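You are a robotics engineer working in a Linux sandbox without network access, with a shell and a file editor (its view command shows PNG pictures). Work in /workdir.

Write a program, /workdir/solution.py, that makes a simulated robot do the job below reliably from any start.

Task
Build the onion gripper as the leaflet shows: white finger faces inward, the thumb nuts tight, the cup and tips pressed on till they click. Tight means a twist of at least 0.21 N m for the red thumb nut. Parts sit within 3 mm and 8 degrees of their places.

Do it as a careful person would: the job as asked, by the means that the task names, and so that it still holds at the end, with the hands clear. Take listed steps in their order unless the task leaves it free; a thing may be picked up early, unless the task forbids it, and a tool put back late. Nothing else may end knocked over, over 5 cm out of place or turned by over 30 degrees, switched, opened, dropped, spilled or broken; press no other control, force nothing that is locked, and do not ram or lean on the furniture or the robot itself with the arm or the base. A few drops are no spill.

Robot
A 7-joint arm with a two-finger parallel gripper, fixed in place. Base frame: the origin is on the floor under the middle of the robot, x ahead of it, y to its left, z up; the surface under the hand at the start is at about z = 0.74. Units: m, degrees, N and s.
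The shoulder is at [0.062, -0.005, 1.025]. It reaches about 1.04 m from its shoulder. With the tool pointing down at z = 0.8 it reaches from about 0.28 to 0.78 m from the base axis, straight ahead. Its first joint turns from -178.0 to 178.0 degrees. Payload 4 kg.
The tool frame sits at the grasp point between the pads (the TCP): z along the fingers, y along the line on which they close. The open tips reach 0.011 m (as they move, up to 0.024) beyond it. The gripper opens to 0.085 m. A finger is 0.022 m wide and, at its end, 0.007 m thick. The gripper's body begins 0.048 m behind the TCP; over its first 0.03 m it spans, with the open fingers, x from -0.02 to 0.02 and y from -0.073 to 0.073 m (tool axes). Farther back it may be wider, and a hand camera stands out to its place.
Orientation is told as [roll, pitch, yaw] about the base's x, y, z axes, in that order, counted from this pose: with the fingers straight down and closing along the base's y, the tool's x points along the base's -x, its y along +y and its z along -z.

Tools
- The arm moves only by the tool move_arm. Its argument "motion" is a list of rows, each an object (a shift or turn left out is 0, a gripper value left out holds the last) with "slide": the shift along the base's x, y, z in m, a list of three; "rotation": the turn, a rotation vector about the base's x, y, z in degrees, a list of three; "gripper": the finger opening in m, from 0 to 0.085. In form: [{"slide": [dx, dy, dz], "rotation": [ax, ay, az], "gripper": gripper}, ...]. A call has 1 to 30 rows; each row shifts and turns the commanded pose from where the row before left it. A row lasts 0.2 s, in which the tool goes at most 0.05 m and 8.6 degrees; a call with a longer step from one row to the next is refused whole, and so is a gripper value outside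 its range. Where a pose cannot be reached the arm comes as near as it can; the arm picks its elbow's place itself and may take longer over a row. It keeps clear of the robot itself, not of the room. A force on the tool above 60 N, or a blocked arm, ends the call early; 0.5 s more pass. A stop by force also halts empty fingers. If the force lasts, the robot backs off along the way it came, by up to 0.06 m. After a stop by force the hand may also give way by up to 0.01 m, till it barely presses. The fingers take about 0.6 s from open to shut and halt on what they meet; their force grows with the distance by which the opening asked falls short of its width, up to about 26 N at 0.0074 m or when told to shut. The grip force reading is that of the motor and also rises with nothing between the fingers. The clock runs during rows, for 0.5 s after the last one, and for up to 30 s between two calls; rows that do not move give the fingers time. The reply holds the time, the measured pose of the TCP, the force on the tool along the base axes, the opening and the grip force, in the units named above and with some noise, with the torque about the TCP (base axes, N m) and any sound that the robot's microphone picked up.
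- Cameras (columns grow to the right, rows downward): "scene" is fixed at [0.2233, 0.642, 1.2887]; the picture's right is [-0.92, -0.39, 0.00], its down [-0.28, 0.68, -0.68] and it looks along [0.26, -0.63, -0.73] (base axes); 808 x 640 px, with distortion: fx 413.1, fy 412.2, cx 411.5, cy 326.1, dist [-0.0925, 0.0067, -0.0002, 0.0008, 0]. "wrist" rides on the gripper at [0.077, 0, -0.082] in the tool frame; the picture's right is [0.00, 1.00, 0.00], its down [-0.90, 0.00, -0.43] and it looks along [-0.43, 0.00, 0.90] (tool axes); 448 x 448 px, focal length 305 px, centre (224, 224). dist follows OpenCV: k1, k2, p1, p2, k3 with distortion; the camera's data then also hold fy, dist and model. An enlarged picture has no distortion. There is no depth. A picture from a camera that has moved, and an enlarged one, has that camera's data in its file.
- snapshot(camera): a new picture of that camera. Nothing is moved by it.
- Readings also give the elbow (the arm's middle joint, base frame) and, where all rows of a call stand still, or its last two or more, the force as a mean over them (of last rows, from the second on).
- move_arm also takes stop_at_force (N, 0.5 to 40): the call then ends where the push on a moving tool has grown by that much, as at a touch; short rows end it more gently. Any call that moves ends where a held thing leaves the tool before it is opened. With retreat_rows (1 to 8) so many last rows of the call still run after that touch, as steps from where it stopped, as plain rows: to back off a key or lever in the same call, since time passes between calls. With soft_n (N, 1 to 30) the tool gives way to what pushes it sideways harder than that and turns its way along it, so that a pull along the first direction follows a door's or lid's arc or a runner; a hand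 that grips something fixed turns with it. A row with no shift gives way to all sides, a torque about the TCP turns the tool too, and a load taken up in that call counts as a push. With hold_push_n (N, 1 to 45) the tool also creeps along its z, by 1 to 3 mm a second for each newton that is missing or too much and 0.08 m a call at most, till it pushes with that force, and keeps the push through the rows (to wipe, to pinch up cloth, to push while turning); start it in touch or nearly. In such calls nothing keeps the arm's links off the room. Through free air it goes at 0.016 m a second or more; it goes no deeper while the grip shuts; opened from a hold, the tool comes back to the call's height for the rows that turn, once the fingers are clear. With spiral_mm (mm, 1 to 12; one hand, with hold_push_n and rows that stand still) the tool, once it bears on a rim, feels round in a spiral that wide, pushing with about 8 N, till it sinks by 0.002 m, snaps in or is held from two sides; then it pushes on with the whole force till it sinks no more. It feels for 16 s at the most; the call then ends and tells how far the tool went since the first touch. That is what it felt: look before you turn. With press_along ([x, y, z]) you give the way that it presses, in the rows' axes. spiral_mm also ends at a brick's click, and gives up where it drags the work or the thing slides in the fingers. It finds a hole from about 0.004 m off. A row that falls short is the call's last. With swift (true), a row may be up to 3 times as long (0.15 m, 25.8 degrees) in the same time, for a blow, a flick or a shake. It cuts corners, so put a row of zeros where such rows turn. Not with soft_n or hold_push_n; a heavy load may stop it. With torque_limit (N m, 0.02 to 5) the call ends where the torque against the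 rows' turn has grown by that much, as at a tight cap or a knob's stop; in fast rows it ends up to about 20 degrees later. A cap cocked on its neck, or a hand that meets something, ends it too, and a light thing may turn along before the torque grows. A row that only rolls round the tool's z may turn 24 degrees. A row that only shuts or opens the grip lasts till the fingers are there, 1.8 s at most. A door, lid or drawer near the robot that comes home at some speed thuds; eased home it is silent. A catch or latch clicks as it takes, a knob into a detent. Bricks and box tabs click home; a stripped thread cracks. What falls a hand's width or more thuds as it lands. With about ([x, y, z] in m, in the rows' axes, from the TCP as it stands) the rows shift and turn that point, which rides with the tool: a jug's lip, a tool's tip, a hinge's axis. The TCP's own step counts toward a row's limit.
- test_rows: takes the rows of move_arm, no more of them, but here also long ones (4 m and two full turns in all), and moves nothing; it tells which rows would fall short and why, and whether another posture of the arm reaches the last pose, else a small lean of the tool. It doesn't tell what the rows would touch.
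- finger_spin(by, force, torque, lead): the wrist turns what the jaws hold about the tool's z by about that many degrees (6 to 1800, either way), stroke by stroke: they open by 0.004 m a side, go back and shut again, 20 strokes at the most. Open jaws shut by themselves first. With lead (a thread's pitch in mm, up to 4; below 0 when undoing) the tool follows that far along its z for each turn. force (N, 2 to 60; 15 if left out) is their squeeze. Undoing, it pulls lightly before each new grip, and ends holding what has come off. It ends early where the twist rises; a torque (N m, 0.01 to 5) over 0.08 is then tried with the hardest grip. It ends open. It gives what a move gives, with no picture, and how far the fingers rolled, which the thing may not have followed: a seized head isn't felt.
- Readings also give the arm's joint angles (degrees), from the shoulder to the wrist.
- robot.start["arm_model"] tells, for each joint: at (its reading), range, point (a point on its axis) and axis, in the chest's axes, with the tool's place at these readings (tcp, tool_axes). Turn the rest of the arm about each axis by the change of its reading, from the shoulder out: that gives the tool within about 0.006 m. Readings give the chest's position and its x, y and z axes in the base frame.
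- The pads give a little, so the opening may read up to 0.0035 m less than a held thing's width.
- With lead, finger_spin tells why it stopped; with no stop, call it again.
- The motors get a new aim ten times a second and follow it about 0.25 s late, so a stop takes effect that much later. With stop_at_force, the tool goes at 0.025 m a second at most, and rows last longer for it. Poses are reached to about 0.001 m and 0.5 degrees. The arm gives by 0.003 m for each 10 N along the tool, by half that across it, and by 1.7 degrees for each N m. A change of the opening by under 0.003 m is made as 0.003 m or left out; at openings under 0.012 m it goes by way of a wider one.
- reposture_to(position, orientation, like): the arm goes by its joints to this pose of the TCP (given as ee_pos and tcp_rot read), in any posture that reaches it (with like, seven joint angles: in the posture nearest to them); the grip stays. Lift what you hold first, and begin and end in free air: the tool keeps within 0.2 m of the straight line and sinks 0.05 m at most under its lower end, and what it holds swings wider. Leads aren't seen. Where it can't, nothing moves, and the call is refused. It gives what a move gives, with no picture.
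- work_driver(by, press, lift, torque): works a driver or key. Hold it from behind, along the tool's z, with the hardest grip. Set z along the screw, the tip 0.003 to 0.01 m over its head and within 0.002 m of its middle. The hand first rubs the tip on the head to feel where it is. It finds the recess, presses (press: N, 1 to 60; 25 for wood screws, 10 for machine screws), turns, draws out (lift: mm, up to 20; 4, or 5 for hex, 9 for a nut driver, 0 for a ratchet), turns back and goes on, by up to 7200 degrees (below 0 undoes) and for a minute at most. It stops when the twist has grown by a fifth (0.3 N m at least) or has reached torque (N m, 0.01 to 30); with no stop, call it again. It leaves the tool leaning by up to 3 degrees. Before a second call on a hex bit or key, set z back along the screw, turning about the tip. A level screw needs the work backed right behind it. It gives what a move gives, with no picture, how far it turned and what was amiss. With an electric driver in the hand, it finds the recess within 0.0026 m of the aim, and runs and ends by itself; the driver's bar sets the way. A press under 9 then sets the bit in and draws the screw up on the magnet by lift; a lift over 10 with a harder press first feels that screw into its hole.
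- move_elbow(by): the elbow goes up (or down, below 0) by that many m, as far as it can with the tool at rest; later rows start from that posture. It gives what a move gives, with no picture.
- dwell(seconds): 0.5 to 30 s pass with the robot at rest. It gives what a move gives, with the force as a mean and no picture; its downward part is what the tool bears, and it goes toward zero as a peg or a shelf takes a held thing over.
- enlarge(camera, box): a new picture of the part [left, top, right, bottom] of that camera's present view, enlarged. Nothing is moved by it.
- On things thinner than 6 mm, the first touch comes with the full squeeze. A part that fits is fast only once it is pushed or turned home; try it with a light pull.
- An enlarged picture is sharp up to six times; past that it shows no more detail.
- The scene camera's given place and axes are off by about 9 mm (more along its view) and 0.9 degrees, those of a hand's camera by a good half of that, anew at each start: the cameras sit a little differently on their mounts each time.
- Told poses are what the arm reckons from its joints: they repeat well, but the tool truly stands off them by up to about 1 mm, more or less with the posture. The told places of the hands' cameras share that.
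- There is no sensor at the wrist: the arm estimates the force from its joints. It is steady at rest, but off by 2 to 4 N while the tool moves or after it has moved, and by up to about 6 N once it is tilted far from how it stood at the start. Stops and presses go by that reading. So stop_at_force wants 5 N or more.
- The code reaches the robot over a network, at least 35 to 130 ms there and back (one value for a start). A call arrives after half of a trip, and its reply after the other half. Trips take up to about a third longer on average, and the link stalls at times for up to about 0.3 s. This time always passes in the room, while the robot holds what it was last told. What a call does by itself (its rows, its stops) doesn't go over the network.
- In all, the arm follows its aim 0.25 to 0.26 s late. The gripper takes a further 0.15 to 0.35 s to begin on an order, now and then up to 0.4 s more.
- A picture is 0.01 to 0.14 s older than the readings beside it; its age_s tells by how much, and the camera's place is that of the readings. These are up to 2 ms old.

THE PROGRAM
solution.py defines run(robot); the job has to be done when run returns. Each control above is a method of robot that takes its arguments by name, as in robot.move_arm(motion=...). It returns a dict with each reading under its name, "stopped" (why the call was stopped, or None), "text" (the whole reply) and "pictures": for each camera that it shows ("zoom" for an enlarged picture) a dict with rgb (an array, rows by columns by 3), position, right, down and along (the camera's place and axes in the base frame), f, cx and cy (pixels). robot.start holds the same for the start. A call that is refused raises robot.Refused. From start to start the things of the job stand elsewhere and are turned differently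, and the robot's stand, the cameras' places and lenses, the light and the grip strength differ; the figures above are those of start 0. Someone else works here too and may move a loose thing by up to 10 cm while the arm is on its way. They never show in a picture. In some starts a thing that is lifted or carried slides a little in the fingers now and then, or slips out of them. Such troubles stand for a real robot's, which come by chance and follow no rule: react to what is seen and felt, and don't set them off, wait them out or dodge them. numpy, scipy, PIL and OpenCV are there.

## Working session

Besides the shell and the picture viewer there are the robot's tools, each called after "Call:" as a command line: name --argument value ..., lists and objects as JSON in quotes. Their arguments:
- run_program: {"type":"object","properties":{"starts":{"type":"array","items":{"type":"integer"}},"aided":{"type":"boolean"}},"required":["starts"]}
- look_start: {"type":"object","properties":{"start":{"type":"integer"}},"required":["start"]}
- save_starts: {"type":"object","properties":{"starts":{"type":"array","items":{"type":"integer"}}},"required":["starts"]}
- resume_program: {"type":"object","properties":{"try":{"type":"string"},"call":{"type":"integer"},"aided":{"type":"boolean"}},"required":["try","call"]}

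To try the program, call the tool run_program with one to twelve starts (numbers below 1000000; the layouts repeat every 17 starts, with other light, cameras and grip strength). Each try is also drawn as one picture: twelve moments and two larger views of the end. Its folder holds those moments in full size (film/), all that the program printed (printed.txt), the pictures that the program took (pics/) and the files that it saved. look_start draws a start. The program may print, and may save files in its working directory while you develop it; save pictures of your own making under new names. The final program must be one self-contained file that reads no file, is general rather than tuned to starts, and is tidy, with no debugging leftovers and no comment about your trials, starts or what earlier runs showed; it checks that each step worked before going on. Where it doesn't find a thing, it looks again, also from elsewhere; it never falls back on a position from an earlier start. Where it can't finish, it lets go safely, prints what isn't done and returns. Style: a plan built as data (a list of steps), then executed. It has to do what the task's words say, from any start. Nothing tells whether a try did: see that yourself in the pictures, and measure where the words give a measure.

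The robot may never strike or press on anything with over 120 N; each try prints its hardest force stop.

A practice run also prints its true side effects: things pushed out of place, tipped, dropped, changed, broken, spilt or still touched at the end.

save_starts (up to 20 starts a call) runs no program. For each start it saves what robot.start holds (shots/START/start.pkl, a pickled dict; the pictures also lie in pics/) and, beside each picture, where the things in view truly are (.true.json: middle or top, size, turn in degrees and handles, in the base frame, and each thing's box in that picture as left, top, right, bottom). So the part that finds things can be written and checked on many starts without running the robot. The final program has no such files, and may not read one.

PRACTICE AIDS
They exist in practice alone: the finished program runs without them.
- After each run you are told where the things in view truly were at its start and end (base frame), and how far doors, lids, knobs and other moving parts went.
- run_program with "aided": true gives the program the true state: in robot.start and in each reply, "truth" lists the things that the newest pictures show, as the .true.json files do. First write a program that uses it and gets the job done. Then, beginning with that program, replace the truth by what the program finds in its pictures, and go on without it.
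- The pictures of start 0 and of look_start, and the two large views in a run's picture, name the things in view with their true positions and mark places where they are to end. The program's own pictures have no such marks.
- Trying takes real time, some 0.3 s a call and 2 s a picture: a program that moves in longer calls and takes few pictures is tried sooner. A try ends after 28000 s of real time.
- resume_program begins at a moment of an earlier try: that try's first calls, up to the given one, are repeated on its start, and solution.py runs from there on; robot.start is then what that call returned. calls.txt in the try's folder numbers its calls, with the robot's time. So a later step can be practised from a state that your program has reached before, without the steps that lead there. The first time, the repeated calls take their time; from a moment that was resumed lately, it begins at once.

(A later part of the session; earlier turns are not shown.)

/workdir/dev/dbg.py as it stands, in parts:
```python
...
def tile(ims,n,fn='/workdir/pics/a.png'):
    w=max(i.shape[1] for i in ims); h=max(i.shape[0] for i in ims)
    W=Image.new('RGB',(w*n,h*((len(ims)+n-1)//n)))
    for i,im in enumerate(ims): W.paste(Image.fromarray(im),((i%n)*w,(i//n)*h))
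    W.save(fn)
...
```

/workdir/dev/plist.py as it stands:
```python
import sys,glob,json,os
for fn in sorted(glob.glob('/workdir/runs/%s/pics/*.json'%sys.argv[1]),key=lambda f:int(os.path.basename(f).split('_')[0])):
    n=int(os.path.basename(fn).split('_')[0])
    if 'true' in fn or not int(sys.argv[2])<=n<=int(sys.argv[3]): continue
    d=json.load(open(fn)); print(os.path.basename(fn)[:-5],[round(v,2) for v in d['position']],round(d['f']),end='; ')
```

View /workdir/runs/057_start221/film.png

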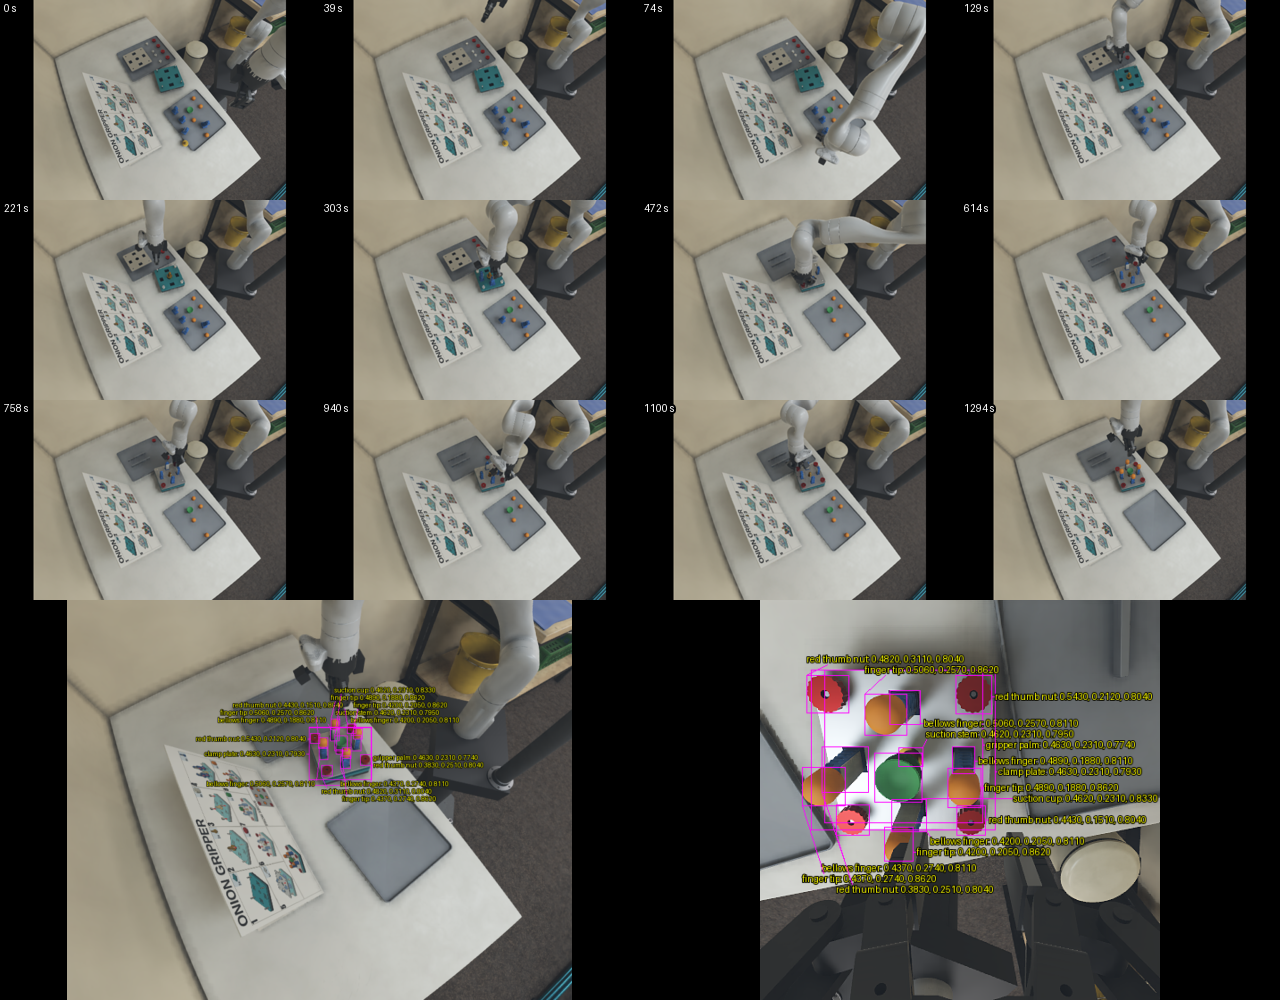

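```bash
cd /workdir; python3 dev/plist.py 057_start221 55 175; echo; echo; python3 dev/plist.py 057_start215 120 270
```

```text
057_zoom [0.32, 0.66, 0.89] 923; 065_zoom [0.32, 0.66, 0.89] 910; 069_wrist [0.53, 0.27, 1.0] 305; 072_zoom [0.53, 0.27, 0.94] 910; 073_wrist [0.53, 0.27, 0.94] 305; 079_zoom [0.53, 0.27, 0.94] 1241; 083_wrist [0.76, -0.02, 0.97] 305; 084_zoom [0.76, -0.02, 0.97] 1797; 087_zoom [0.76, -0.02, 0.87] 1728; 090_zoom [0.76, -0.02, 0.85] 1500; 093_zoom [0.76, -0.02, 0.85] 1484; 097_wrist [0.55, 0.35, 0.97] 305; 100_zoom [0.55, 0.35, 0.93] 1484; 101_wrist [0.55, 0.35, 0.93] 305; 108_zoom [0.55, 0.35, 0.91] 1728; 112_wrist [0.62, 0.13, 0.97] 305; 113_zoom [0.62, 0.13, 0.97] 1797; 116_zoom [0.63, 0.13, 0.87] 1750; 118_zoom [0.63, 0.13, 0.85] 1500; 122_zoom [0.63, 0.13, 0.85] 1484; 125_wrist [0.44, 0.31, 0.97] 305; 128_zoom [0.44, 0.31, 0.93] 1500; 129_wrist [0.44, 0.31, 0.93] 305; 137_zoom [0.44, 0.31, 0.91] 1728; 140_wrist [0.7, 0.02, 0.97] 305; 141_zoom [0.7, 0.02, 0.97] 1797; 145_zoom [0.7, 0.02, 0.87] 1728; 147_zoom [0.7, 0.02, 0.85] 1500; 151_zoom [0.7, 0.02, 0.85] 1484; 155_wrist [0.52, 0.18, 0.97] 305; 158_zoom [0.52, 0.18, 0.93] 1484; 159_wrist [0.52, 0.18, 0.93] 305; 167_zoom [0.52, 0.17, 0.9] 1665; 170_zoom [0.46, 0.31, 1.13] 1797; 173_zoom [0.48, 0.17, 1.16] 1797; 

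120_zoom [0.81, 0.07, 0.87] 1797; 122_zoom [0.81, 0.07, 0.86] 1606; 129_zoom [0.81, 0.07, 0.85] 1606; 132_wrist [0.62, 0.37, 0.97] 305; 136_zoom [0.62, 0.37, 0.93] 1606; 137_wrist [0.62, 0.37, 0.93] 305; 143_zoom [0.62, 0.37, 0.91] 1797; 146_wrist [0.85, 0.02, 0.98] 305; 147_zoom [0.85, 0.02, 0.98] 1797; 151_zoom [0.85, 0.02, 0.88] 1797; 153_zoom [0.85, 0.02, 0.86] 1645; 156_zoom [0.85, 0.02, 0.86] 1626; 160_wrist [0.58, 0.25, 0.98] 305; 163_zoom [0.58, 0.24, 0.94] 1626; 164_wrist [0.58, 0.24, 0.94] 305; 172_zoom [0.58, 0.24, 0.91] 1797; 175_wrist [0.89, -0.03, 0.99] 305; 176_zoom [0.89, -0.03, 0.99] 1797; 180_zoom [0.89, -0.03, 0.9] 1797; 182_zoom [0.89, -0.03, 0.88] 1773; 189_zoom [0.89, -0.03, 0.88] 1773; 195_zoom [0.82, 0.02, 1.14] 495; 198_zoom [0.82, -0.08, 1.14] 498; 201_wrist [0.87, -0.05, 1.0] 305; 202_zoom [0.87, -0.05, 1.0] 1797; 205_zoom [0.87, -0.05, 0.9] 1797; 207_zoom [0.87, -0.05, 0.89] 1797; 218_zoom [0.82, 0.02, 1.14] 500; 220_zoom [0.81, -0.08, 1.14] 498; 222_wrist [0.87, -0.01, 1.0] 305; 223_zoom [0.87, -0.01, 1.0] 1797; 227_zoom [0.87, -0.01, 0.9] 1797; 229_zoom [0.87, -0.02, 0.89] 1797; 235_zoom [0.82, 0.02, 1.14] 500; 238_zoom [0.81, -0.08, 1.14] 498; 240_wrist [0.9, -0.03, 0.99] 305; 241_zoom [0.9, -0.03, 0.99] 1797; 244_zoom [0.9, -0.03, 0.9] 1797; 246_zoom [0.9, -0.03, 0.88] 1797; 249_zoom [0.9, -0.03, 0.88] 1797; 253_wrist [0.66, 0.19, 1.0] 305; 256_zoom [0.66, 0.19, 0.96] 1797; 257_wrist [0.66, 0.19, 0.96] 305; 266_zoom [0.66, 0.19, 0.94] 1797; 270_wrist [0.38, 0.58, 1.03] 305; 
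```

```bash
cd /workdir; python3 - <<'EOF'
import sys; sys.path.insert(0,'/workdir/dev')
from dbg import *
import glob,numpy as np
def pic(r,n): return np.array(Image.open(glob.glob('/workdir/runs/%s/pics/%03d_*.png'%(r,n))[0]).convert('RGB').resize((300,300)))
fs=sorted(int(f.split('/')[-1].split('_')[0]) for f in glob.glob('/workdir/runs/057_start221/pics/*_wrist.png') if 175<int(f.split('/')[-1].split('_')[0])<300)
print(fs)
tile([pic('057_start221',n) for n in (158,159,167,170,173)]+[pic('057_start215',n) for n in (182,189,207,229,249)]+[pic('057_start221',n) for n in fs[-3:]]+[pic('057_start215',n) for n in (257,266)],5)
EOF
```

```text
[183, 199, 204, 213, 231, 235, 248, 252, 254, 273, 277, 289]
```

View /workdir/pics/a.png

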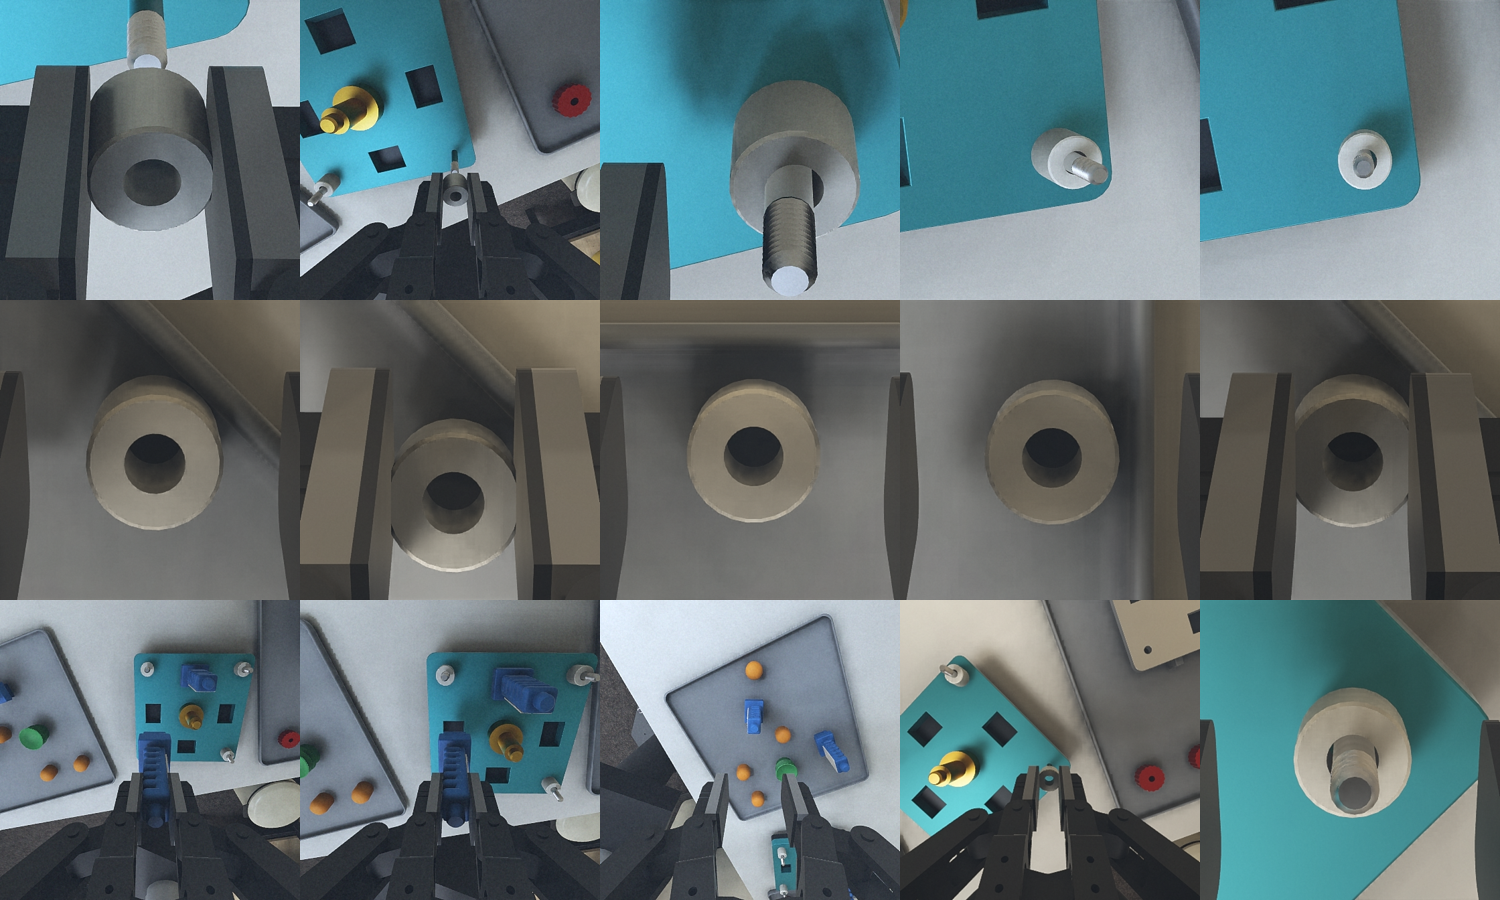

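```bash
cd /workdir; md5sum solution.py dev/final.py runs/057_start212/solution.py; grep -n "note(\|open(\|pickle\|truth\|/workdir" solution.py; grep -n "^import\|^from" solution.py; grep -c "" solution.py; tail -8 solution.py
```

```text
194e07b1e4c0954bc96ff96bd866fe31  solution.py
194e07b1e4c0954bc96ff96bd866fe31  dev/final.py
194e07b1e4c0954bc96ff96bd866fe31  runs/057_start212/solution.py
2:from contextlib import suppress
3:from copy import copy
4:from dataclasses import dataclass, field, replace
5:from itertools import permutations, product
7:import cv2
8:import numpy as np
9:from scipy.ndimage import gaussian_filter1d
10:from scipy.optimize import least_squares
11:from scipy.spatial.transform import Rotation
2015


def run(robot):
    builder, left = Builder(robot), list(PLAN)
    while left and builder.perform(left[0]):
        left.pop(0)
    builder.stand_clear((left or PLAN)[0].kind)
    print('Not done: ' + ', '.join(step.name for step in left) if left else 'The onion gripper is built.')
```

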